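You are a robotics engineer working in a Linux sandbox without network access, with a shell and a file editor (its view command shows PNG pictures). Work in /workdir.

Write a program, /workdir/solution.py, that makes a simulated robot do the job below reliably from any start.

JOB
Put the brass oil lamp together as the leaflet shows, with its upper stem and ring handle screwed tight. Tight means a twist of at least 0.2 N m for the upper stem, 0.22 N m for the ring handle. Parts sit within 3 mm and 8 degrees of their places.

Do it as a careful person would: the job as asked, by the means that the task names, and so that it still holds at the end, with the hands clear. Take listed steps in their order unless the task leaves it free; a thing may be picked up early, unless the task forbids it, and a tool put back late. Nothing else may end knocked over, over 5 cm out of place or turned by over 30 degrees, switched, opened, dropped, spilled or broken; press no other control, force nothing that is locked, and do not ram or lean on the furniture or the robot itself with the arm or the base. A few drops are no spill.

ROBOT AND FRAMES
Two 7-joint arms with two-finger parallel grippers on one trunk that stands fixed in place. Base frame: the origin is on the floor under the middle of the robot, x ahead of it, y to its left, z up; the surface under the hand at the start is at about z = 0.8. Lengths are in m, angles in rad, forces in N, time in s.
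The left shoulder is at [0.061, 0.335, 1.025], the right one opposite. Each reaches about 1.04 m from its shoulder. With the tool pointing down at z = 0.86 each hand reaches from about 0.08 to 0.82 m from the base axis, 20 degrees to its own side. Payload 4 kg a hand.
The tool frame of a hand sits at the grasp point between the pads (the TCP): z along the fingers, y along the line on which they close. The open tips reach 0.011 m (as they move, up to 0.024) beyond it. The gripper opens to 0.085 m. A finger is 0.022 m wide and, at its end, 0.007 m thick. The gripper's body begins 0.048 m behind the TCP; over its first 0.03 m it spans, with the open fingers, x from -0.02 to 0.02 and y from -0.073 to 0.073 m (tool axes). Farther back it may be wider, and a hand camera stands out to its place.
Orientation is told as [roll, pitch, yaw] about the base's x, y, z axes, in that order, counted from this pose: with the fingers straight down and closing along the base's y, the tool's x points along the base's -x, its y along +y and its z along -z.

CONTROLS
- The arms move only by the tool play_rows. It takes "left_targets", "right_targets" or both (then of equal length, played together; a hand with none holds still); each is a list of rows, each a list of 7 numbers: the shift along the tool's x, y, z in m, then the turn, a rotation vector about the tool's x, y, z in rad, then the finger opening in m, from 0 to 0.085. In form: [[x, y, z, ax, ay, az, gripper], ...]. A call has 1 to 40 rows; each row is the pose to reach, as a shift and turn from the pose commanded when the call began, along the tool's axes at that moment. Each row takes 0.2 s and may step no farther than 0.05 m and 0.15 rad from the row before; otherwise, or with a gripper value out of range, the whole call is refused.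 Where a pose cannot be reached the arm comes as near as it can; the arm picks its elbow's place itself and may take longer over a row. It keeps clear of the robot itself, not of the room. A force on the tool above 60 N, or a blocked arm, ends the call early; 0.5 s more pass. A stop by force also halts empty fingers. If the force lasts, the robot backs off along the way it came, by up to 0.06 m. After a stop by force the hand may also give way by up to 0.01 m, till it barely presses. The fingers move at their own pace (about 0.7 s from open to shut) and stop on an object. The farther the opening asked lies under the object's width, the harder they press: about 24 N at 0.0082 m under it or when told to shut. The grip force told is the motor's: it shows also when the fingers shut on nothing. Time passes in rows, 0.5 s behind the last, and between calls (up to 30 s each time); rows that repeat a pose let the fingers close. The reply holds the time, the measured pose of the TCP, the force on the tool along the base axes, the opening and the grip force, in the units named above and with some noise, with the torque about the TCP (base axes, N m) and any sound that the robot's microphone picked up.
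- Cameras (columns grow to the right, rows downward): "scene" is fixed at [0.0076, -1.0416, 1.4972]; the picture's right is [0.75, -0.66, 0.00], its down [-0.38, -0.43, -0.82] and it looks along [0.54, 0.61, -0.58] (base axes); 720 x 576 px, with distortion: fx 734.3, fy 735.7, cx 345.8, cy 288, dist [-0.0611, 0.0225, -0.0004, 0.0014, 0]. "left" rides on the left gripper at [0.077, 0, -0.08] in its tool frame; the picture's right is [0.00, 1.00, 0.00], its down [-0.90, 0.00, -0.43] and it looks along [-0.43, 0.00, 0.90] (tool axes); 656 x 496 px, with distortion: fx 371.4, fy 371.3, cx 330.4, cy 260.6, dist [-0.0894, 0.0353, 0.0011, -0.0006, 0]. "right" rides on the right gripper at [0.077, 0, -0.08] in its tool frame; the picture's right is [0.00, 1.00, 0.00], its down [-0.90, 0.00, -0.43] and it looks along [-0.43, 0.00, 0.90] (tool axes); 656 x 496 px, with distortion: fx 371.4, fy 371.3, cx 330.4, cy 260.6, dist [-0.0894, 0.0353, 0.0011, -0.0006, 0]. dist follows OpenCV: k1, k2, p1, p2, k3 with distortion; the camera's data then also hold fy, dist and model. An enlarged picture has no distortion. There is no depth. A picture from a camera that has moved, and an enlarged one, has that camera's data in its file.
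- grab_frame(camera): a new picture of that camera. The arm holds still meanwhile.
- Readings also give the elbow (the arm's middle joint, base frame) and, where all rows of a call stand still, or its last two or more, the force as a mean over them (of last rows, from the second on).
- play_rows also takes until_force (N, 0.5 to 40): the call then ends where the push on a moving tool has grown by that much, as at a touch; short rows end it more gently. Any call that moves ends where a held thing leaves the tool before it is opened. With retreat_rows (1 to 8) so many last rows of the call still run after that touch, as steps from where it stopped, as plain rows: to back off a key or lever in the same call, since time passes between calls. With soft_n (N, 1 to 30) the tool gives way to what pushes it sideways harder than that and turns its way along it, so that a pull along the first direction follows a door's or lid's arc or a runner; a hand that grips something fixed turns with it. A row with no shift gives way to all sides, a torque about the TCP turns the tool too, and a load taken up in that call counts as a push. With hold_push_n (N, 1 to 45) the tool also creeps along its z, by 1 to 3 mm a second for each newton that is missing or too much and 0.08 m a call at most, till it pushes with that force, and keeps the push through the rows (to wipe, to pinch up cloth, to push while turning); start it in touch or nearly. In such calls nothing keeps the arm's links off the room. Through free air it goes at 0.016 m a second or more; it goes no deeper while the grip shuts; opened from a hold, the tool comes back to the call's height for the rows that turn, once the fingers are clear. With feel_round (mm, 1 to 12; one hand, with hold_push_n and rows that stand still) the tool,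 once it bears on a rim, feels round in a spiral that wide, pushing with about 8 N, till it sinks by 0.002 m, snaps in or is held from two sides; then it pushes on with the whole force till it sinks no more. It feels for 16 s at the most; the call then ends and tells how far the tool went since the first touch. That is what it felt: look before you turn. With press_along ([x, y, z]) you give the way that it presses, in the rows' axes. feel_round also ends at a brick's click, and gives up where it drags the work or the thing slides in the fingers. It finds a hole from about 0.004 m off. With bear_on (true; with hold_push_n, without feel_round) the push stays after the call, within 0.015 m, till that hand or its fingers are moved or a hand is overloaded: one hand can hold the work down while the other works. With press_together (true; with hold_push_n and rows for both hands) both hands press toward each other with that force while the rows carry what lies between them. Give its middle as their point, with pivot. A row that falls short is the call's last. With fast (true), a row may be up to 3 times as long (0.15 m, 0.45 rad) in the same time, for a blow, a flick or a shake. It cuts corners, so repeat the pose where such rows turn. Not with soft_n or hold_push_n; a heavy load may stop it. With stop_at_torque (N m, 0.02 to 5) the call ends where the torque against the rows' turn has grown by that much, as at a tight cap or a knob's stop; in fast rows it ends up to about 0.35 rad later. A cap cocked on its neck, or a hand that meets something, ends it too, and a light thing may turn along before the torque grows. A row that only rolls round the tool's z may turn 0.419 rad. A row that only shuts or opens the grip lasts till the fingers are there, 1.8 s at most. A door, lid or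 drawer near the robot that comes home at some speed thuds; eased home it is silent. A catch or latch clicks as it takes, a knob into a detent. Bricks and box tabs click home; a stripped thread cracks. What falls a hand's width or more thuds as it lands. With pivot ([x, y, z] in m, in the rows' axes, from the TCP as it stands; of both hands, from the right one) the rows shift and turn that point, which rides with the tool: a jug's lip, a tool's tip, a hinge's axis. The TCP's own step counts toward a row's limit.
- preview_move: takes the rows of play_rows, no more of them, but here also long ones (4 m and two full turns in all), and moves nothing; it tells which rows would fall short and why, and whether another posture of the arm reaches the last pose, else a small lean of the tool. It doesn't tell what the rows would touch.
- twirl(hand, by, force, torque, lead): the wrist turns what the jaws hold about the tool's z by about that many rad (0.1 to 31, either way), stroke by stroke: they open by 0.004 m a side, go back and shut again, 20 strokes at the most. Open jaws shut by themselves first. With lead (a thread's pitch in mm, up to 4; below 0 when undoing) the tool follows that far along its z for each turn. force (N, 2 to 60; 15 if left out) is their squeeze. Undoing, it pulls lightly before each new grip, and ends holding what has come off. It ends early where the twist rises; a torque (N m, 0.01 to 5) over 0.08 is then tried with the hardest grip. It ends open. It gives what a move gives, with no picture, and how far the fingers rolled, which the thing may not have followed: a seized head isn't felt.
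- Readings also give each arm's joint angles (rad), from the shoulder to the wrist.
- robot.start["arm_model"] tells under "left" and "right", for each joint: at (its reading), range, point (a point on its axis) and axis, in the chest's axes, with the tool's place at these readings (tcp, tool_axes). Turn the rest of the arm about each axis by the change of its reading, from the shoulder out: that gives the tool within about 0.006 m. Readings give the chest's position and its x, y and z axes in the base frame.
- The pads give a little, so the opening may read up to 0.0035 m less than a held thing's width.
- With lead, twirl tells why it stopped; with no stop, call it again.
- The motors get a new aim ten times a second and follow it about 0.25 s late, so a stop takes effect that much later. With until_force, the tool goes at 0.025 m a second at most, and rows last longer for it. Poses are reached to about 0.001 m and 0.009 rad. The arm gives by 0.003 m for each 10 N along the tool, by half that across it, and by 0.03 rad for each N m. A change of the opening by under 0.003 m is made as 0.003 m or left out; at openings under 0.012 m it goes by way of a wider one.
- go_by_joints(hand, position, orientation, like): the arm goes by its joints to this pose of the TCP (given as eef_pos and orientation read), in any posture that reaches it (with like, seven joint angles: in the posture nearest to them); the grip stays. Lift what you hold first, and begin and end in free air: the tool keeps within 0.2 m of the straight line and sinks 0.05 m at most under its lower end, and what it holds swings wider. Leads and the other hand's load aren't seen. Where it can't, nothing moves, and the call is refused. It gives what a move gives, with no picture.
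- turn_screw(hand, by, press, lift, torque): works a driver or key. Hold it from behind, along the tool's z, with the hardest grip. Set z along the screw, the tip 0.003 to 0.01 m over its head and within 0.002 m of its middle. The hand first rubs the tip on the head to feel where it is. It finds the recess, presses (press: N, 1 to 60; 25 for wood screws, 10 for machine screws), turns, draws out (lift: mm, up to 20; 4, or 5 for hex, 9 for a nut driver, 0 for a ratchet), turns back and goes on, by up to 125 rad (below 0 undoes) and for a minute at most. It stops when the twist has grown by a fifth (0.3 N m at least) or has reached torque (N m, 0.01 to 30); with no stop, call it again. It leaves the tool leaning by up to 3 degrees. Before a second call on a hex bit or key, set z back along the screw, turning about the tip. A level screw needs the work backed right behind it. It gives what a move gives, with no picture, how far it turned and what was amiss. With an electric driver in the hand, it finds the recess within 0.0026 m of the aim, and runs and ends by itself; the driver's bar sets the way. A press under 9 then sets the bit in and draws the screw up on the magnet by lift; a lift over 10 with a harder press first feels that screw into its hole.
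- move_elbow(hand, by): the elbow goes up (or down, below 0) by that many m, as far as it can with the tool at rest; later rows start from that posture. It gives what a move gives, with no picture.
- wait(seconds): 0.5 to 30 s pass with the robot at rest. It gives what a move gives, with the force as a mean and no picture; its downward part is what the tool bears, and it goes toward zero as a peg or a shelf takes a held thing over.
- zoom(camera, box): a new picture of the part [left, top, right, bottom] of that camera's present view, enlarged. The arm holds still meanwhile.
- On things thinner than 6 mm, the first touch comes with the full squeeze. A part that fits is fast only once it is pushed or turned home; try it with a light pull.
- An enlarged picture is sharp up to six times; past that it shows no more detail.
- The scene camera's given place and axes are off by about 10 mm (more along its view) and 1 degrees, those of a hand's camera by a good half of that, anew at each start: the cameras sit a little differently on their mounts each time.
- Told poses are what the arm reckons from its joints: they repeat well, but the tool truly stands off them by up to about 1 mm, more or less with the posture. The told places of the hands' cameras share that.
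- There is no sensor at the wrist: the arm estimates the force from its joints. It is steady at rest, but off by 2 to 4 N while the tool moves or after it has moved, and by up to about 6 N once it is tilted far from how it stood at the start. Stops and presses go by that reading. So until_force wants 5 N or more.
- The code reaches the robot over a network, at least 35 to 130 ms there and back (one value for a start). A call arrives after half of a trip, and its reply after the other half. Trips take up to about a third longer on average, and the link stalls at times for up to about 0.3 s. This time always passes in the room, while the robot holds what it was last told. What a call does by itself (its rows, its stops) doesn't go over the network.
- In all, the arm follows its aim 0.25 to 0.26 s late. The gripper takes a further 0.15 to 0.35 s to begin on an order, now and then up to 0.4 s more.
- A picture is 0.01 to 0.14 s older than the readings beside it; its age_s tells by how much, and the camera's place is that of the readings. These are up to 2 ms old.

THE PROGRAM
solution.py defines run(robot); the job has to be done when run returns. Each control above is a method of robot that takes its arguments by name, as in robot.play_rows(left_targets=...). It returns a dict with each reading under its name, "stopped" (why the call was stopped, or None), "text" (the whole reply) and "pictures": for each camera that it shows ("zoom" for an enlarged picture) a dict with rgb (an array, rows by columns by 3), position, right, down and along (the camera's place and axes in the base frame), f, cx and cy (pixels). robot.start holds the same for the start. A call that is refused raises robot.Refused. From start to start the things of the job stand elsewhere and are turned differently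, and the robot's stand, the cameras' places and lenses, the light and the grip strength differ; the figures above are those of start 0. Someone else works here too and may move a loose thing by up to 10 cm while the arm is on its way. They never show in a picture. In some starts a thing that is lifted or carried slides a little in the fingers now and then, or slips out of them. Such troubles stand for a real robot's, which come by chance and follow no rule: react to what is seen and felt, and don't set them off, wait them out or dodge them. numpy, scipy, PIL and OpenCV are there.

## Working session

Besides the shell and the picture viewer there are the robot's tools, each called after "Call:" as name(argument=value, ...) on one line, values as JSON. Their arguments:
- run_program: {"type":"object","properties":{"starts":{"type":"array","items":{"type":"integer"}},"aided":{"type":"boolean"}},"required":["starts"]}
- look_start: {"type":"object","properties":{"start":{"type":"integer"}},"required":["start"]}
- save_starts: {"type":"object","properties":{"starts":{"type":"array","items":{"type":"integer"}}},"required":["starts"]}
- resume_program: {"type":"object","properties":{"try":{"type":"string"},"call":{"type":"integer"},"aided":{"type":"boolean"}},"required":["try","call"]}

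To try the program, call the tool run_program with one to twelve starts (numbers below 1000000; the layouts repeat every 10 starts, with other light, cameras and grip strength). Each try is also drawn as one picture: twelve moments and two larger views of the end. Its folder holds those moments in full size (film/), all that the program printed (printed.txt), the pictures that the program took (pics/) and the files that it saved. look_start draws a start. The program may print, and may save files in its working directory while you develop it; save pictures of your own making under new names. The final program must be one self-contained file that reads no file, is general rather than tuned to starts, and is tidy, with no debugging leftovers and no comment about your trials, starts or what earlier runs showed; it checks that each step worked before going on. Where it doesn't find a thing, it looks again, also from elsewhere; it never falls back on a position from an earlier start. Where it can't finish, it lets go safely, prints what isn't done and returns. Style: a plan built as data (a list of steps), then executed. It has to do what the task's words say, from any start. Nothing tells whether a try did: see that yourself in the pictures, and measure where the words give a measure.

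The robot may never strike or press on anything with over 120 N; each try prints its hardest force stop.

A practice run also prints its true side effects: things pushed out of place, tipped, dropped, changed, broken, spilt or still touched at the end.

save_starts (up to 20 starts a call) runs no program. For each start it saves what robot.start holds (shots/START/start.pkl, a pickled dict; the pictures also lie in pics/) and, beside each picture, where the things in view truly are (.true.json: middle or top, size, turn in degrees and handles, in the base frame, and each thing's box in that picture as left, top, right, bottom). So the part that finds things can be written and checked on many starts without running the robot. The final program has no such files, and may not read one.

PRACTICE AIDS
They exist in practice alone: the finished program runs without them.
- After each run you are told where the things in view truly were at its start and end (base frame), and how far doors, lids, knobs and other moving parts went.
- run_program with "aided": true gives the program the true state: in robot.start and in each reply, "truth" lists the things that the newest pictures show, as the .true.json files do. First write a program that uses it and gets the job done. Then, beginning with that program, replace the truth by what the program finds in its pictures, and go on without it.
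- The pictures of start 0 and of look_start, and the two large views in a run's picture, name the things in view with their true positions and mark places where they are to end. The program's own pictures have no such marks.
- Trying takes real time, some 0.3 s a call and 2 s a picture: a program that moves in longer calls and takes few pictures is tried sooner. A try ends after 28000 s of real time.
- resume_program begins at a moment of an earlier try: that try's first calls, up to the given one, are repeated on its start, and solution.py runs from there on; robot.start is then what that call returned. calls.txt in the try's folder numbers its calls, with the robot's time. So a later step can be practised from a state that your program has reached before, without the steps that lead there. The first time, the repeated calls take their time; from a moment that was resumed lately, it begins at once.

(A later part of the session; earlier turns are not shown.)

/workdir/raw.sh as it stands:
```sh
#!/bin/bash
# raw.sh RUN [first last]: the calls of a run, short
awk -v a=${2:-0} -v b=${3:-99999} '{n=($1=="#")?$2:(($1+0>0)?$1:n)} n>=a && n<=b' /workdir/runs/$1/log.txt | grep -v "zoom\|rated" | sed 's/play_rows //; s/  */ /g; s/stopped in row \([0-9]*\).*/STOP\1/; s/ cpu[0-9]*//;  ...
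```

```bash
cd /workdir && export W=170; ./raw.sh 050_start86 390 397; echo; ./raw.sh 050_start86 596 603; echo; ./raw.sh 050_start86 716 725; echo; ./raw.sh 050_start86 780 789; echo; ./raw.sh 050_start86 1006 1016; echo; ./raw.sh 050_start84 147 171
```

```text
390 t615 go_by_joints r {'position': [0.738, -0.263, 0.946]} -> [ 738.4 -263.1 945.7] F [-0.4 1.7 -0.9] M [-0.27 -0.14 -0.08] gap 25.7/0 
391 t616 r n3 [39.65 -6.99 62.39 -0.26 0.08 -0.09 25.6 ] -> [ 784.8 -275.2 890.6] F [ 1.8 -0.5 0.5] M [-0.01 0.28 -0.15] gap 25.7/0 
392 t617 r n1 [ 0.2 0.22 1.61 0.42 -0.05 -0.07 25.6 ] -> [ 785.7 -275.8 888.4] F [ 0.8 0.2 -0.6] M [-0.03 0.12 -0.03] gap 25.7/0 
# 393 pick upper stem right [0.79] [292.] [ 1.14 0.16 -0.02] -0.05
394 t618 r n1 [ 0.7 0.05 -0.64 -0.28 0. -0.01 25.6 ] -> [ 786.5 -275.1 888.5] F [ 0. -0.6 -0.4] M [ 0.08 -0.08 0.06] gap 25.7/0 
395 t620 r n9 [-0.18 0.46 44.56 0.4 -0.14 0.07 25.6 ] {'until_force': 12} -> [ 791.3 -288. 846.6] F [0.6 0.8 0.7] M [-0.01 0.19 -0.05] gap 25.7/0 
396 t621 r n1 [g0.] -> [ 791.5 -288. 846.1] F [0.8 1.1 0.5] M [-0.07 0.2 -0.02] gap 8.1/23 
# 396 gripped 8.10 7.60 23.3
397 t623 r n5 [ 4.57 8.99 -33.52 0. 0. 0. 0. ] -> [ 791.2 -288. 881. ] F [ 1.3 0.2 -0.7] M [-0.08 0.23 -0.07] gap 0.0/18 STOP5
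# 397 SETBACK mount the upper stem the upper stem slipped out of the fingers
# 397 CHECKPOINT trouble

596 t1008 go_by_joints r {'position': [0.584, -0.141, 1.035]} -> [ 583.9 -141.7 1034.6] F [ 1.3 -1.3 4.2] M [-0.35 0.12 0.44] gap 47.5/0 
597 t1014 go_by_joints r {'position': [0.628, -0.153, 0.878]} -> [ 627.7 -152.3 878.4] F [ 0. -1.7 3.4] M [-0.12 -0.15 0.12] gap 47.5/0 
598 t1015 r n1 [-0.41 0.01 -0.24 -0.16 0.03 0.13 47. ] -> [ 628.7 -153.3 878.3] F [ 0.1 -2. 3.6] M [-0.14 -0.16 0.09] gap 47.5/0 
# 599 pick fluted collar right [0.87] [206.] [ 0.26 -0.12 0.01] -0.08
600 t1016 r n1 [ 0.56 -0.34 0.3 0.07 0.08 -0.27 47. ] -> [ 628.1 -152.5 878.5] F [ 0.8 -1.5 4. ] M [-0.19 -0.16 0.14] gap 47.5/0 
601 t1018 r n9 [-0.38 -0.31 44.91 0.23 -0.03 0.48 47. ] {'until_force': 12} -> [ 616.8 -129.3 841.1] F [-0.1 -2.8 2.3] M [0.12 0.01 0.09] gap 47.5/0 
602 t1020 r n1 [g0.] -> [ 616.7 -129.4 841.2] F [-0.3 -2.7 2.3] M [ 0.1 -0.04 0.13] gap 28.1/22 
# 602 gripped 28.10 29.00 22.2
603 t1022 r n5 [ 20.26 -0.12 -28.92 0. 0. 0. 0. ] -> [ 617. -129. 876.6] F [-0.1 -2.9 2.7] M [-0.07 -0.12 -0.12] gap 0.0/19 STOP5
# 603 SETBACK mount the fluted collar the fluted collar slipped out of the fingers
# 603 CHECKPOINT trouble

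716 t1254 r n1 [g40.] -> [ 570.3 22.8 1049.1] F [ 2.3 -3.9 3.1] M [-0.44 0.41 0.73] gap 40.0/0 
717 t1259 go_by_joints r {'position': [0.673, -0.116, 1.088]} -> [ 672.6 -115.6 1087.6] F [ 2.1 -0.4 -0.3] M [0.03 0.32 0.29] gap 40.0/0 
718 t1264 go_by_joints r {'position': [0.526, -0.129, 0.982]} -> [ 525.4 -129. 983.1] F [ 0.8 -0.3 -0.8] M [0.18 0.13 0.2 ] gap 40.0/0 
719 t1267 r n9 [-104.61 -149.73 163.42 1.37 18.63 3.79 40. ] -> [ 698.2 -278.8 893.6] F [ 0.9 0.3 -0.4] M [-0.03 0.33 0.19] gap 40.0/0 
720 t1268 r n1 [-0.02 1.37 -0.01 -0.07 0.14 -0.12 40. ] -> [ 697.9 -277. 893.5] F [-0.4 0.6 -0.3] M [0. 0.05 0.13] gap 40.0/0 
# 721 pick ring handle right [0.91] [250.] [ 0.62 -0.02 -0.14] -0.22
722 t1268 r n1 [-1.03 -0.4 0.23 0.11 -0.14 -0.08 40. ] -> [ 699.3 -277.2 893.8] F [-0.9 0.1 -0.5] M [ 0.05 -0.09 0.03] gap 40.0/0 
723 t1271 r n10 [ 0.62 -0.18 45.25 -0.15 0.26 0.04 40. ] {'until_force': 12} -> [ 707.2 -278.2 849. ] F [ 0.7 -0.2 0.4] M [0.05 0.26 0.22] gap 40.0/0 
724 t1272 r n1 [g0.] -> [ 707.7 -278.3 850.8] F [ 1.1 -0.5 2.5] M [0.16 0.25 0.12] gap 20.5/24 
# 724 gripped 20.50 22.00 23.5
725 t1274 r n5 [ -6.73 0.23 -33.05 0. 0. 0. 0. ] -> [ 707.1 -278.4 873.3] F [0.9 0.5 1. ] M [-0.17 0.25 0.01] gap 0.0/18 STOP4
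# 725 SETBACK mount the ring handle the ring handle slipped out of the fingers
# 725 CHECKPOINT trouble

# 780 plan ring handle 2 1 right 3.39 w22 | tilt 7 az -29 camz 0.11 open 40 c 0.38 | tilt 95 az 75 camz -1.00 open 40 c 1.68
781 t1394 r n1 [g40.] -> [ 649.1 -278.3 990.1] F [0.2 0.5 0. ] M [0.01 0.12 0.18] gap 39.7/0 
782 t1400 go_by_joints r {'position': [0.678, -0.211, 0.982]} -> [ 677.9 -210.8 981.8] F [-0.3 0.6 0.5] M [ 0. 0.05 -0.03] gap 39.7/0 
783 t1406 go_by_joints r {'position': [0.703, -0.274, 0.893]} -> [ 702.7 -273.8 893.3] F [-0.6 0.4 0.9] M [-0.02 0.08 0. ] gap 39.7/0 
784 t1406 r n1 [ 0.48 0.29 -0.1 -0.04 -0.17 0.19 40. ] -> [ 703.5 -274.1 893.3] F [-0.8 1.1 0.6] M [-0.1 0.04 0.05] gap 39.7/0 
# 785 pick ring handle right [0.85] [269.] [ 0.14 0.1 -0.12] 0.07
786 t1407 r n1 [-0.22 -0.08 -0.08 0.08 -0.14 -0.39 40. ] -> [ 703.5 -274.5 893.1] F [-0.9 0.3 0. ] M [ 0.08 -0.05 0.05] gap 39.7/0 
787 t1410 r n9 [-0.04 -0.22 44.7 -0.31 0.23 0.09 40. ] {'until_force': 12} -> [ 707.5 -276.6 848.8] F [0.5 0.6 0.8] M [-0.07 0.23 -0.04] gap 39.7/0 
788 t1411 r n1 [g0.] -> [ 708. -276.3 851.4] F [-1. 0.2 3.8] M [-0.12 0.09 -0.05] gap 20.5/23 
# 788 gripped 20.50 22.00 22.9
789 t1412 r n5 [ 3.72 1.74 -32.16 0. 0. 0. 0. ] -> [ 708. -275.7 872.5] F [-0.4 0.1 0.2] M [-0.09 0.03 -0.01] gap 0.0/19 STOP4
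# 789 SETBACK mount the ring handle the ring handle slipped out of the fingers
# 789 CHECKPOINT trouble

1006 t1900 r n1 [g0.] -> [ 750. -126.9 880.5] F [ 1.6 -2.2 3.8] M [-0.09 0.2 0.39] gap 1.9/16 
# 1006 gripped 1.90 2.00 16.5
1007 t1901 r n5 [ 20.27 0. -28.94 0. 0. 0. 0. ] -> [ 749.8 -127.7 916.4] F [ 1.8 -2.8 2.4] M [-0.07 0.43 0.4 ] gap 1.9/17 
1008 t1904 r n10 [ 246.82 -102.3 -106.96 -10.45 -0.03 15.07 0. ] -> [ 645.9 12.3 1146.1] F [ 2.1 -1.3 2. ] M [-0.35 0.41 0.47] gap 1.9/17 
1009 t1905 r n3 [ 0.1 0.84 61.49 -0.54 -0.01 0.19 0. ] -> [ 658.5 45.9 1095.4] F [ 0.6 -1.9 2.3] M [-0.12 0.25 0.37] gap 1.9/17 
1010 t1906 r n1 [ 0.39 -0.63 -1.1 0.45 -0.12 -0.23 0. ] -> [ 657.5 45.9 1096.3] F [ 1.5 -2.4 2.7] M [-0.07 0.37 0.43] gap 1.9/17 
1011 t1907 r n2 [-18.65 25.29 -12.99 0. 0. 0. 0. ] -> [ 673.7 17. 1096.2] F [ 1.9 -3.1 1.1] M [0.22 0.3 0.36] gap 1.9/17 
# 1013 sight lamp shade [0.76 0.84] [-3.18 -0.23 2.57] [-0.58 2.51 0.3 ] lamp [0.58 0.86] [234. 202.] [ 0.5 -0.49 0.54] 0.05
1014 t1908 r n1 [2.5 9.51 1.79 0. 0. 0. 0. ] -> [ 684.4 15.7 1096.6] F [ 1.5 -2.6 2.1] M [-0.1 0.2 0.33] gap 1.9/16 
# 1016 sight lamp shade [0.86 0.81] [-0.81 -0.13 -0.24] [ 0.3 0.38 -0.08] lamp [0.67 0.86] [247. 203.] [-0.31 -0.17 -0.15] -0.11
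# 1016 SETBACK mount the lamp shade the lamp shade has slid in the fingers
# 1016 CHECKPOINT trouble

147 t203 go_by_joints l {'position': [0.52, 0.123, 1.153]} -> [ 519.6 122.6 1153.6] F [-1. -0.7 0.7] M [ 0.04 -0.1 -0.02] gap 85.2/0 
148 t204 r n1 [g25.8] -> [ 399.6 -449.6 1159.4] F [-0.3 0. 2.9] M [0. 0.16 0.01] gap 26.0/0 
149 t208 r n18 [ 162.28 -361.14 310.6 25.22 9.4 -43.59 25.8 ] -> [677.9 -87.3 946.3] F [1.6 0.9 1.5] M [-0.23 0.45 0.03] gap 26.0/0 
150 t209 r n1 [ 0.68 0.36 -1.97 0.2 0.34 0.36 25.8 ] -> [677.8 -88.3 948.5] F [3. 0.3 1.2] M [-0.23 0.63 0.32] gap 26.0/0 
# 151 pick lamp foot right [0.94] [400.] [-0.29 -0.68 0.01] -0.00
152 t210 r n1 [-0.46 -0.01 -0.11 -0.38 -0.29 -0.11 25.8 ] -> [677.2 -89.6 948.3] F [2.3 0.6 1.4] M [-0.15 0.56 0.11] gap 26.0/0 
153 t213 r n10 [ 0.88 -0.47 45.53 0.12 0.11 0.31 25.8 ] {'until_force': 12} -> [694.5 -68.6 911.8] F [0.8 0.8 1.7] M [-0.28 0.33 0.02] gap 26.0/0 
154 t214 r n1 [g0.] -> [694.3 -68.5 912. ] F [0.7 1.5 1.7] M [-0.27 0.33 -0.02] gap 7.9/23 
# 154 gripped 7.90 7.80 23.0
155 t217 r n5 [ 19.99 0.08 -28.12 0. 0. 0. 0. ] -> [694.1 -68.2 944.8] F [ 1.6 0.8 -14. ] M [-0.36 0.65 0.13] gap 7.9/22 
# 155 glide 0.00
156 t221 r n18 [-63.49 -51.49 -45.82 5.61 -0.02 -8.34 0. ] -> [608.1 -91.5 960. ] F [4.7 5.8 2.4] M [-0.06 0.03 0.05] gap 7.9/22 
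# 156 SETBACK stand the lamp foot the right arm fell short
# 156 CHECKPOINT trouble
# 156 spot [607.76 -90. 800.81] [614.04 -85.76 849.88] (0.00 0.50)
# 156 glide 0.00
157 t222 r n5 [-12.17 -1.73 8.34 0.87 -0.99 0.38 0. ] -> [606.8 -93.4 955.6] F [ 5.2 6.8 16.2] M [-0.01 0.04 0.11] gap 7.9/22 
158 t224 r n23 [-28.94 -1.94 35.21 0.5 -1.1 0.57 0. ] {'until_force': 7} -> [605.1 -96. 953.4] F [ 0.5 -2.1 -10.6] M [-0.14 0.39 0.17] gap 7.9/22 STOP3
159 t226 r n1 [g25.9] -> [605.2 -93.4 952.1] F [2.4 0.7 2.4] M [-0.43 0.55 0.22] gap 25.6/0 
160 t227 r n4 [ 0.77 0.39 -44.99 0. 0. 0. 25.9 ] -> [ 592.4 -116.5 988.9] F [2. 0.4 0.8] M [-0.12 0.49 0.07] gap 25.6/0 
# 162 slid [0.89 0.92 0. ]
# 162 check lamp foot [0.14 0.23] [658. 387.] [0.91 0.95 0.12] [ 0. 0. -0.]
163 t229 r n1 [g85.] -> [ 592.6 -116.5 988.4] F [1.9 0.6 0.9] M [-0.15 0.47 0.05] gap 84.8/0 
164 t230 r n2 [ 23.49 0.55 -32.36 -0.01 0.1 -0.03 85. ] -> [ 592. -116.3 1028.6] F [ 1.4 -0.1 0. ] M [-0.16 0.27 0.01] gap 84.8/0 
165 t234 go_by_joints r {'position': [0.534, -0.09, 1.041]} -> [ 533.8 -89.8 1041.5] F [-0.5 0.4 1.9] M [-0.14 0.15 0.08] gap 84.8/0 
167 t240 go_by_joints r {'position': [0.558, -0.145, 1.012]} -> [ 557.7 -144.5 1011.8] F [ 0.2 -0.7 1.2] M [ 0.08 0.14 -0.01] gap 84.8/0 
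168 t246 go_by_joints r {'position': [0.608, -0.164, 1.042]} -> [ 607.6 -163.7 1041.4] F [ 0.8 -0.9 1.7] M [0.05 0.34 0.11] gap 84.8/0 
170 t250 r n16 [-66.84 56.52 31.06 -12. 35.42 -90.91 85. ] -> [ 551.1 -90. 1047.9] F [ 0.8 -0.3 1.7] M [-0.02 0.27 -0.01] gap 84.8/0 
# 171 slid [1.24 0.97 0. ]
# 171 check lamp foot [0.14 0.18 0.2 ] [652. 654. 497.] [1.27 0.99 0.03] [0. 0. -0.]
# 171 SETBACK stand the lamp foot not in its seat: lamp foot
# 171 CHECKPOINT trouble
```

```bash
cd /workdir && export W=200; n=$(grep -n "SETBACK" runs/050_start87/log.txt | head -1 | awk '{print $2}'); echo $n; ./raw.sh 050_start87 $((n-95)) $n | cut -c1-175 | grep -v "check wick"
```

```text
549
# 455 pick upper stem right [0.8 0.75] [231. 211.] [-0.24 0.6 -0.27] -0.00
456 t829 r n1 [ 1.31 -0.69 1.12 0.23 -0.17 0.11 44. ] -> [ 594.6 -37.6 1042.6] F [0.8 0.2 1.8] M [-0.01 0.17 0.14] gap 44.8/0 
457 t832 r n9 [-0.64 0.49 44.51 0. 0. 0.11 44. ] {'until_force': 12} -> [594.5 -38.6 997.5] F [-0.9 1.1 2.5] M [-0.09 -0.09 0.09] gap 44.8/0 
# 457 steady (1.14 [ 0.24 -0.97 0. ] 1.00 0.04)
458 t834 l n1 [g39.] -> [ 504.9 173.4 1153.1] F [-0.1 -0.2 -0.1] M [-0.27 -0.06 -0.12] gap 39.5/0 
459 t838 go_by_joints l {'position': [0.704, 0.391, 0.904]} -> [704.1 391.5 904.3] F [0. 2.7 0.4] M [-0.44 0.16 -0.41] gap 39.5/0 
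460 t843 go_by_joints l {'position': [0.538, 0.064, 0.93]} -> [538.6 64.6 929.8] F [ 1.4 1.2 -0.7] M [-0.59 0.1 -0.4 ] gap 39.5/0 
461 t844 l n1 [-0.04 0.78 0.67 -0.15 0.01 0.01 39. ] -> [537.9 63.6 929.7] F [ 1.5 1.5 -0.4] M [-0.48 0.05 -0.43] gap 39.5/0 
# 462 pick oil font left [0.58] [388.] [-0.04 0.04 -0.17] 0.05
463 t845 l n1 [-0.11 -0.02 -0.15 0.02 0.01 0.01 39. ] -> [538. 63.7 929.8] F [ 1.6 1.5 -0.4] M [-0.47 0.06 -0.44] gap 39.5/0 
464 t847 l n9 [-0.2 0.18 44.93 -0.1 0.01 0.01 39. ] {'until_force': 12} -> [548.5 19.9 929.9] F [ 0.1 3.3 -0.2] M [-0.44 0.11 -0.27] gap 39.5/0 
465 t848 l n1 [g0.] -> [548.5 20. 929.7] F [-0.2 3. 0.1] M [-0.49 0.03 -0.15] gap 18.1/27 
# 465 braced 18.10 26.9 [-0.2 3. 0.1]
466 t850 r n1 [g23.] -> [594.5 -38.5 998.4] F [0.8 0.8 2.5] M [-0.05 0.14 0.16] gap 25.3/16 
467 t853 r n7 [ 0. 0. 0. 0. 0. 145.9 23. ] {0.25} -> [594.5 -38.5 997.9] F [0.1 0.2 2.4] M [-0.05 -0.02 0.11] gap 25.3/16 
468 t855 r n1 [g44.] -> [594.6 -38.7 998.8] F [0.7 1.2 1. ] M [-0.1 0.07 0.14] gap 44.1/0 
# 468 wring 3.14 0.25 False 2.55 twist -0.03 [594.23 -38.73] 4.55 wound 0.41 25.30 15.8
469 t858 r n8 [ 0. 0. 0. 0. 0. -180.01 44. ] -> [594.5 -39.2 998.3] F [-0.8 1.7 1.5] M [-0.18 -0.13 0.07] gap 43.5/0 
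470 t859 r n1 [ 0.63 -0.3 0.46 0. 0. 0. 44. ] -> [594.4 -39. 998.1] F [-0.7 1.5 0.8] M [-0.17 -0.12 0.06] gap 43.5/0 
471 t861 r n1 [g23.] -> [594.8 -37.8 997.1] F [-0.6 0.7 1.6] M [-0.06 -0.08 0.05] gap 25.3/16 
472 t865 r n8 [ 0. 0. 0. 0. 0. 169.68 23. ] {0.25} -> [594.1 -38.9 996.8] F [ 0.9 -3.1 1.9] M [0.06 0.25 0.07] gap 25.3/16 
473 t866 r n1 [g44.] -> [594.9 -38.2 998. ] F [-0.9 1.3 2. ] M [-0.13 -0.18 0.04] gap 43.5/0 
# 473 wring 3.14 0.25 False 2.97 twist 0.03 [594.18 -38.58] 3.45 wound 0.88 25.30 16.1
474 t870 r n8 [ 0. 0. 0. 0. 0. -180.01 44. ] -> [594.7 -38.2 997.2] F [-1.6 0.7 3.8] M [-0.01 -0.28 0. ] gap 43.5/0 
475 t870 r n1 [-0.21 -0.2 -0.05 0. 0. 0. 44. ] -> [594.6 -38.1 997.5] F [-1.5 0.7 3.6] M [-0.01 -0.27 0.01] gap 43.5/0 
476 t872 r n1 [g23.] -> [594.5 -38. 997.6] F [-1. 0.7 3.7] M [-0.02 -0.19 0.01] gap 25.6/16 
477 t878 r n8 [ 0. 0. 0. 0. 0. 179.31 23. ] {0.25} -> [594.3 -39. 997.3] F [-0.4 -1.5 1.9] M [-0.32 0.02 0.18] gap 25.6/16 
 TEXT heard: thud, thud, thud
478 t879 r n1 [g44.] -> [594.5 -38.1 997.9] F [-1.4 2.3 2.4] M [-0.33 -0.04 0.13] gap 43.5/0 
# 478 wring 3.14 0.25 False 3.13 twist 0.05 [594.13 -38.73] 3.95 wound 1.38 25.60 16.0
479 t882 r n8 [ 0. 0. 0. 0. 0. -180.01 44. ] -> [595. -38.6 998. ] F [-0.4 1. 2.3] M [-0.19 -0.06 0.16] gap 43.5/0 
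480 t883 r n1 [-0.05 -0.61 1.37 0. 0. 0. 44. ] -> [593.3 -38.4 996.5] F [0.9 0.1 2.8] M [0.03 0.13 0.12] gap 43.5/0 
481 t885 r n1 [g23.] -> [594.3 -38.5 996.8] F [ 1.8 -0.9 2. ] M [ 0.03 -0.01 0.13] gap 25.6/16 
482 t888 r n8 [ 0. 0. 0. 0. 0. 179.88 23. ] {0.25} -> [594.3 -38.6 996.3] F [ 3.3 -1.2 2.8] M [-0.13 0.31 0. ] gap 25.6/16 
483 t889 r n1 [g44.] -> [593.6 -38. 996.1] F [ 0.2 -0.5 3.6] M [0.11 0.2 0.08] gap 43.5/0 
# 483 wring 3.14 0.25 False 3.14 twist -0.08 [594.03 -38.78] 2.95 wound 1.87 25.60 15.7
484 t893 r n8 [ 0. 0. 0. 0. 0. -180.01 44. ] -> [594.1 -38.4 995.8] F [-1.4 0.7 1.8] M [-0.12 -0.21 0.09] gap 43.5/0 
485 t894 r n1 [-0.1 0.23 -0.21 0. 0. 0. 44. ] -> [594. -38.1 995.9] F [-1.4 0.7 1.9] M [-0.12 -0.21 0.1 ] gap 43.5/0 
486 t895 r n1 [g23.] -> [594.5 -38.4 996.8] F [-1. 1.6 2.5] M [-0.27 -0.14 0.01] gap 25.6/16 
487 t900 r n8 [ 0. 0. 0. 0. 0. 180.01 23. ] {0.25} -> [594. -38.9 996.2] F [ 3.7 -1.7 1.6] M [0.07 0.06 0.07] gap 25.6/16 
488 t901 r n1 [g44.] -> [594.1 -38.3 996.6] F [ 1.2 -0.4 1.2] M [0.12 0.13 0.04] gap 43.5/0 
# 488 wring 3.14 0.25 False 3.14 twist 0.03 [593.98 -38.88] 2.85 wound 2.37 25.60 16.3
489 t904 r n8 [ 0. 0. 0. 0. 0. -180.01 44. ] -> [594.6 -38.6 996.2] F [-0.1 0. 2.4] M [-0.02 0.03 0.1 ] gap 43.5/0 
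490 t905 r n1 [-0.14 -0.32 0.82 0. 0. 0. 44. ] -> [593.5 -37.8 996.1] F [-0.2 -0.8 2.5] M [0.14 0.02 0.07] gap 43.5/0 
491 t907 r n1 [g23.] -> [594.3 -38.2 996.5] F [2.7 1.5 2.8] M [0.04 0.04 0.11] gap 25.6/16 
492 t910 r n8 [ 0. 0. 0. 0. 0. 180.01 23. ] {0.25} -> [594. -39.3 995.7] F [ 1.1 -1.1 2.4] M [-0.1 -0.16 0.07] gap 25.6/16 
493 t912 r n1 [g44.] -> [593.2 -38.2 995.6] F [0.2 0. 1.4] M [0.05 0.01 0.01] gap 43.5/0 
# 493 wring 3.14 0.25 False 3.13 twist 0.06 [593.88 -38.98] 2.35 wound 2.87 25.60 15.7
494 t915 r n8 [ 0. 0. 0. 0. 0. -180.01 44. ] -> [593.3 -39. 995.9] F [-1.3 0.2 1.7] M [-0.01 -0.21 0.04] gap 43.5/0 
495 t916 r n1 [ 0.46 0.76 1.14 0. 0. 0. 44. ] -> [594.2 -38. 994.6] F [-0.4 0.8 2.9] M [-0.14 -0.07 0.11] gap 43.5/0 
496 t918 r n1 [g23.] -> [594.5 -38.1 994.8] F [-0.3 -0.7 3.3] M [ 0.08 -0.02 0.09] gap 25.6/16 
497 t921 r n8 [ 0. 0. 0. 0. 0. 180.01 23. ] {0.25} -> [594.3 -39. 994.1] F [-4.4 -2.4 2.3] M [-0.24 -0.38 0. ] gap 25.3/16 
498 t923 r n1 [g44.] -> [594.3 -39. 994.2] F [-1.4 1.3 1.8] M [-0.14 -0.18 -0.01] gap 43.5/0 
# 498 wring 3.14 0.25 False 3.14 twist 0.01 [594.13 -38.78] 0.75 wound 3.37 25.30 15.9
499 t926 r n8 [ 0. 0. 0. 0. 0. -180.01 44. ] -> [594. -37.9 994.6] F [0.2 1.1 2.3] M [-0.16 0.02 0.12] gap 43.5/0 
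500 t927 r n1 [-0.53 0.55 0.47 0. 0. 0. 44. ] -> [595.2 -38.9 994.6] F [0.8 1.9 2. ] M [-0.23 0.11 0.1 ] gap 43.5/0 
501 t929 r n1 [g23.] -> [594.2 -38.5 994.8] F [-2.9 2.9 1.8] M [-0.18 -0.14 0.11] gap 25.6/15 
502 t932 r n8 [ 0. 0. 0. 0. 0. 180.01 23. ] {0.25} -> [594.4 -38.7 994.1] F [0.9 0.1 1.6] M [-0.11 0.15 0.07] gap 25.6/16 
503 t933 r n1 [g44.] -> [594.9 -38.7 994.3] F [0.7 0.7 1.5] M [-0.16 0.13 0.09] gap 44.1/0 
# 503 wring 3.14 0.25 False 3.14 twist -0.02 [594.03 -38.83] 0.75 wound 3.87 25.60 15.9
504 t936 r n8 [ 0. 0. 0. 0. 0. -180.01 44. ] -> [595.5 -38.8 994.5] F [0.5 0.2 1.9] M [-0.07 0.19 0.07] gap 43.5/0 
505 t937 r n1 [-0.11 -1.21 0.99 0. 0. 0. 44. ] -> [594.1 -38.7 993.5] F [-0.1 -1.3 3.5] M [0.19 0.04 0.08] gap 43.5/0 
506 t940 r n1 [g23.] -> [594.3 -38.6 993.7] F [-0.4 -1.7 3.8] M [0.2 0.05 0.1 ] gap 25.3/16 
507 t944 r n8 [ 0. 0. 0. 0. 0. 180.01 23. ] {0.25} -> [594.2 -38.4 993.6] F [-0.1 0.1 2.2] M [ 0.12 -0.01 0.05] gap 26.4/15 STOP7
508 t945 r n1 [g44.] -> [594.2 -38.4 993.5] F [-1.1 -0.1 1. ] M [ 0.01 -0.08 0.03] gap 44.1/0 
# 508 wring 3.14 0.25 True 2.60 twist 0.02 [593.98 -38.73] 0.25 wound 4.29 26.40 15.4
509 t947 r n1 [g0.] -> [594.2 -38.4 993.6] F [-1.2 0. 1.3] M [-0.03 -0.1 0.05] gap 26.4/27 
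510 t948 r n20 [ 0. 0. 0. 0. 0. 34.38 0. ] {0.25} -> [594.2 -38.4 993.6] F [0.3 2.4 1. ] M [-0.27 0.21 0.02] gap 26.4/27 STOP3
511 t949 r n1 [g44.] -> [594.2 -38.5 993.6] F [0.4 2.3 0.9] M [-0.27 0.2 0.03] gap 43.5/0 
# 511 wring 0.60 0.25 True 0.02 twist -0.01 [593.98 -38.73] 0.25 wound 4.29 26.40 26.7
512 t951 r n1 [g0.] -> [594.2 -38.4 993.6] F [0.2 2.3 1.6] M [-0.29 0.28 0.01] gap 26.4/27 
513 t958 r n20 [ 0. 0. 0. 0. 0. 34.38 0. ] {0.42} -> [594.2 -38.7 993.8] F [-0.7 0.5 1.5] M [-0.18 -0.07 0.05] gap 25.3/27 
514 t959 r n1 [g44.] -> [594.2 -38.8 993.8] F [-0.5 0.7 2.1] M [-0.18 -0.04 0.09] gap 44.1/0 
# 514 wring 0.60 0.42 False 0.60 twist -0.04 [593.98 -38.73] 0.45 wound 4.39 25.30 27.2
515 t963 r n8 [ 0. 0. 0. 0. 0. -180.01 44. ] -> [594. -38.6 994. ] F [1.2 0.6 1.5] M [-0.03 0.19 0.16] gap 44.1/0 
516 t963 r n1 [ 0.17 0.2 0.65 0. 0. 0. 44. ] -> [593.9 -38.7 992.6] F [0.8 0.4 1.8] M [0.04 0.07 0.15] gap 44.1/0 
517 t965 r n1 [g0.] -> [594.2 -38.3 992.7] F [0.5 0.6 0.2] M [-0.03 0.11 0.09] gap 25.3/27 
518 t966 r n20 [ 0. 0. 0. 0. 0. 34.38 0. ] {0.25} -> [594.2 -38.4 992.7] F [-0.5 1.1 1.5] M [-0.11 -0.12 0.05] gap 25.6/27 STOP4
519 t968 r n1 [g44.] -> [594.2 -38.4 992.7] F [-0.6 1.3 1.5] M [-0.09 -0.16 0.09] gap 43.5/0 
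# 519 wring 0.60 0.25 True 0.08 twist -0.04 [593.98 -38.73] -0.65 wound 4.40 25.60 26.8
520 t969 l n1 [g39.] -> [549.1 20.2 928.6] F [-0.4 0.3 0.2] M [-0.26 -0.06 0.04] gap 39.1/0 
521 t971 l n4 [ -0.08 0.11 -45. 0. 0. 0. 39. ] -> [538.1 62.9 928.2] F [ 0.4 1.4 -0.3] M [-0.43 -0.25 -0.26] gap 39.1/0 
522 t973 r n4 [ 0.09 0. -45. 0. 0. 0. 44. ] -> [ 593.7 -38.2 1037.6] F [-0.7 2.1 0.6] M [-0.37 -0.04 0.03] gap 43.5/0 
# 524 slid [-0.4 0.2 0. ]
# 524 check lamp foot [0.82 0.92] [119. 152.] [-0.2 -0.19 -0.23] [0. 0. 0.]
# 524 check oil font [0.6 0.63] [376. 424.] [0.41 0.3 0.17] [ 0. 0. 0.61]
# 524 check upper stem [0.74 0.62] [284. 238.] [ 0.4 -0.29 -0.44] [ 0.58 -0.27 -1.19]
525 t977 go_by_joints r {'position': [0.51, -0.153, 1.067]} -> [ 510.3 -154.1 1067.6] F [1.5 1.3 0.7] M [-0.11 0.34 0.16] gap 43.5/0 
526 t981 r n17 [ -10. 71.61 -109.01 42.84 -13.15 89.79 44. ] -> [ 504.5 -252.1 1153.4] F [ 0. -1. 4.6] M [-0.37 0.38 0.16] gap 43.5/0 
527 t982 l n1 [g85.] -> [538.1 63.1 928.2] F [ 0.5 1.2 -0.1] M [-0.55 -0.15 -0.12] gap 85.1/0 
528 t986 go_by_joints l {'position': [0.579, 0.138, 1.033]} -> [ 578.8 138.3 1033.6] F [ 0.6 0.2 -2.7] M [-0.62 -0.12 -0.26] gap 85.1/0 
530 t991 go_by_joints l {'position': [0.645, 0.013, 1.054]} -> [ 645.4 12.8 1054. ] F [-2.2 2. -0.6] M [-0.44 -0.16 -0.27] gap 85.1/0 
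531 t995 go_by_joints l {'position': [0.513, 0.002, 1.066]} -> [ 512. 1.4 1065.9] F [1.5 1.4 0.4] M [-0.23 0.18 -0.39] gap 85.1/0 
533 t999 l n13 [-27.7 55.87 39.36 -20.83 15.16 -71.1 85. ] -> [ 560.2 57.3 1062.1] F [ 1. 2.3 -0.3] M [-0.37 0.29 -0.15] gap 85.1/0 
534 t1002 l n11 [ -3.13 -52.56 -27.13 -21.21 13.66 -61.83 85. ] -> [ 595.4 42.4 1107.6] F [-0.6 1.4 0. ] M [-0.36 -0.05 -0.04] gap 85.1/0 
536 t1005 l n12 [-100.47 7.82 -20.7 -16.81 -6.62 -73.45 85. ] -> [ 517.1 109.9 1101.9] F [ 0.3 0.6 -0.4] M [-0.33 0.12 0.04] gap 85.1/0 
537 t1008 go_by_joints l {'position': [0.505, 0.173, 1.153]} -> [ 504.5 173.3 1152.7] F [-2.1 0.6 -2.4] M [-0.48 -0.46 0.21] gap 85.1/0 
538 t1009 r n1 [g85.] -> [ 504.5 -252.1 1153.4] F [ 1.6 -2.4 6.5] M [-0.45 0.6 0.39] gap 85.1/0 
539 t1011 r n6 [-45.49 -55.22 136.08 0.03 19.91 0.15 85. ] -> [ 606.8 -149.4 1099.6] F [-1.2 -0.5 4.8] M [-0.28 0.09 0.03] gap 85.1/0 
542 t1018 go_by_joints r {'position': [0.562, -0.13, 1.066]} -> [ 561.5 -130. 1065.7] F [1.4 0.6 3.6] M [-0.25 0.37 0.01] gap 85.1/0 
543 t1025 go_by_joints r {'position': [0.561, -0.08, 1.101]} -> [ 560.2 -80. 1101.6] F [ 1.1 -0.3 3.1] M [0.03 0.43 0.15] gap 85.1/0 
545 t1027 r n4 [ 66.1 27.47 -37.01 11.02 -0.06 19.5 85. ] -> [ 485.2 -52.5 1100.1] F [ 2.5 -0.3 2.7] M [ 0.19 0.43 -0.05] gap 85.1/0 
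547 t1031 go_by_joints r {'position': [0.594, -0.121, 1.108]} -> [ 594.6 -120.4 1107.9] F [ 0.4 -0.9 3.3] M [-0.13 0.19 0.2 ] gap 85.1/0 
# 549 slid [-0.47 -0.14 0. ]
# 549 check oil font [0.66 0.73 0.48] [243. 120. 235.] [-0.03 0.04 0.25] [0. 0. 0.]
# 549 slid [0. 0. 0.]
# 549 check oil font [0.63 0.67 0.57] [300. 250. 118.] [-0.01 0.05 0.36] [ 0. 0. -0.26]
# 549 slid [ 0.07 0.8 0. ]
# 549 check oil font [0.66 0.58 0.39] [266. 110. 242.] [-0.01 -0.01 -0.01] [ 0. 0. -0.06]
# 549 SETBACK screw the upper stem not in its seat: wick holder, wick holder, wick holder
# 549 CHECKPOINT trouble
```

```bash
cd /workdir && cat src/x_dev.py | sed -n 1,92p; grep -l "thud" runs/0[3-5]*/log.txt | tr '\n' ' '; ls runs | grep -E "^0(3[7-9]|4[0-7])"
```

```text
# ================================================================ development only
import pickle, time, os, sys, glob
np.seterr(all='ignore')
np.set_printoptions(precision=2, suppress=True, linewidth=200)
def keep(view, tag, **more):
    d = {k: v for k, v in view.__dict__.items() if k not in ("layers", "brass")}
    d["rgb"] = cv2.imencode(".png", view.rgb)[1]
    with open("views.pkl", "ab") as f:
        pickle.dump((tag, d, dict(more, call=Recorder.count)), f)
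    return view
def _fmt(w):
    if isinstance(w, (float, np.floating)): return "%.2f" % w
    if isinstance(w, (list, tuple)): return "(" + " ".join(map(_fmt, w)) + ")"
    return str(w)
def note(*words):
    with open("log.txt", "a") as f:
        print("#", Recorder.count, "cpu%.0f" % time.process_time(), *map(_fmt, words), file=f)
class Recorder:
    count = 0
    def __init__(self, robot):
        self.robot, self.Refused, self.start = robot, robot.Refused, robot.start
    def __getattr__(self, control):
        def call(**a):
            hand = a.get("hand") or a.get("camera") or ("left" if "left_targets" in a else "right")
            rows = a.get(hand + "_targets")
            opts = {k: (np.round(v, 3).tolist() if not isinstance(v, (str, bool)) else v) for k, v in a.items() if "targets" not in k and k not in ("hand", "camera", "like", "orientation")}
            what = f"{control} {hand[0]} " + (f"n{len(rows)} {np.array(rows[-1]) * (1000, 1000, 1000, 57.3, 57.3, 57.3, 1000)} " if rows else "") + str(opts or "")
            try:
                r = getattr(self.robot, control)(**a)
            except self.robot.Refused as e:
                print("R", what, "REFUSED", e, file=open("log.txt", "a")); raise
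            Recorder.count += 1
            with open("log.txt", "a") as f:
                if hand + "_eef_pos" in r:
                    g = lambda n: np.array(r[f"{hand}_{n}"])
                    print(Recorder.count, "t%.0f" % r["time"], what, "->", g("eef_pos") * 1000, "F", g("force").round(1), "M", g("moment"), "gap %.1f/%.0f" % (g("finger_gap") * 1000, g("finger_force")), (r["stopped"] or "").replace("the force on the tool changed by as much as was asked", "TOUCH").replace("; the commanded pose now lies on the row's line, as far along as the tool got", ""), file=f)
                    known = ("time:", "left_", "right_", "chest", "truth", "left joints allow", "right joints allow", "stopped in row")
                    rest = [l for l in r["text"].split("\n") if l.strip() and not l.startswith(known)]
                    if rest: print("    TEXT", " | ".join(rest)[:600], file=f)
                else:
                    print(Recorder.count, what, file=f)
            return r
        return call
class _P(pickle.Pickler):
    def persistent_id(self, o):
        if isinstance(o, Kind): return ("kind", o.name)
        if isinstance(o, Recorder): return ("robot",)
        if isinstance(o, Step): return ("step", PLAN.index(o))
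        if isinstance(o, type) and o.__module__ == Kind.__module__: return ("class", o.__name__)
    def reducer_override(self, o):
        if type(o).__module__ == Kind.__module__ and not isinstance(o, type) and not callable(o):
            return (object.__new__, (type(o),), {k: v for k, v in o.__dict__.items() if k not in ("layers", "brass", "pictures")})
        return NotImplemented
def checkpoint(name, state):
    note("CHECKPOINT", name)
    with open(f"state_{Recorder.count:04d}_{name}.pkl", "wb") as f:
        _P(f).dump(state)
def restore(path, robot):
    class U(pickle.Unpickler):
        def persistent_load(self, p):
            return robot if p[0] == "robot" else PLAN[p[1]] if p[0] == "step" else globals()[p[1]] if p[0] == "class" else next(k for k in KINDS if k.name == p[1])
    Recorder.count = int(os.path.basename(path).split("_")[1])
    out = U(open(path, "rb")).load()
    out[0].__dict__.setdefault("tried", [])
    for t in out[0].things: t.__dict__.setdefault("wound", 0.0)
    for a in out[1].values(): a.__dict__.setdefault("trail", []), a.__dict__.setdefault("shunned", [])
    return out
def describe(transfer):
    def one(st):
        z = st.tool[:3, 2]
        return 'tilt %.0f az %.0f camz %.2f open %.0f c %.2f' % (np.degrees(np.arccos(np.clip(-z[2], -1, 1))), np.degrees(np.arctan2(z[1], z[0])), st.tool[2, 0], st.opening * 1000, st.cost)
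    return transfer and '%s %.2f w%.0f | %s | %s' % (transfer.arm.hand, transfer.cost, transfer.width * 1000, one(transfer.pick), one(transfer.place))
def upgrade(bench, arms):
    """old pickles"""
    bench.done = {}
    for a in arms.values(): a.stance = a.origin = None
    for t in bench.things: t.host, t.lost = None, False
    for step in PLAN:
        c = [t for t in bench.things if t.kind is step.kind and getattr(t, "mounted", False)]
        if c and step.action is mount:
            t = min(c, key=lambda t: np.linalg.norm(t.T[:3, 3] - apply(bench.part(step.host).T, np.array(step.seat) * MM)))
            t.host = bench.part(step.host); bench.done[step] = t
            if t.kind is WICK: t.T = t.host.T @ pose(p=np.array(step.seat) * MM)
        elif c: bench.done[step] = c[0]
    return bench, arms
def spy(arm):
    """aided runs: the true turns of the lamp's parts"""
    if "truth" in arm.readings or getattr(spy, "on", False):
        arm.other.zoom(arm.T[:3, 3] - 0.05 * UP, 0.12)
        note("TRUE", *["%s %.0f z%.0f" % (t["name"].split()[-1], t["yaw"], t["centre"][2] * 1000) for t in arm.readings["truth"] if t["name"].split()[-1] in ("foot", "font", "stem", "bar", "handle", "lid", "holder")])
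runs/031_start41/log.txt runs/036_start51/log.txt runs/036_start53/log.txt runs/039_start51/log.txt runs/040_start51/log.txt runs/042_start51/log.txt runs/043_start51/log.txt runs/044_start51/log.txt runs/045_start51/log.txt runs/048_start63/log.txt runs/048_start66/log.txt runs/048_start67/log.txt runs/048_start68/log.txt runs/049_start73/log.txt runs/050_start82/log.txt runs/050_start87/log.txt 037_start51
038_start51
039_start51
040_start51
041_start51
042_start51
043_start51
044_start51
045_start51
046_start51
047_start51
```

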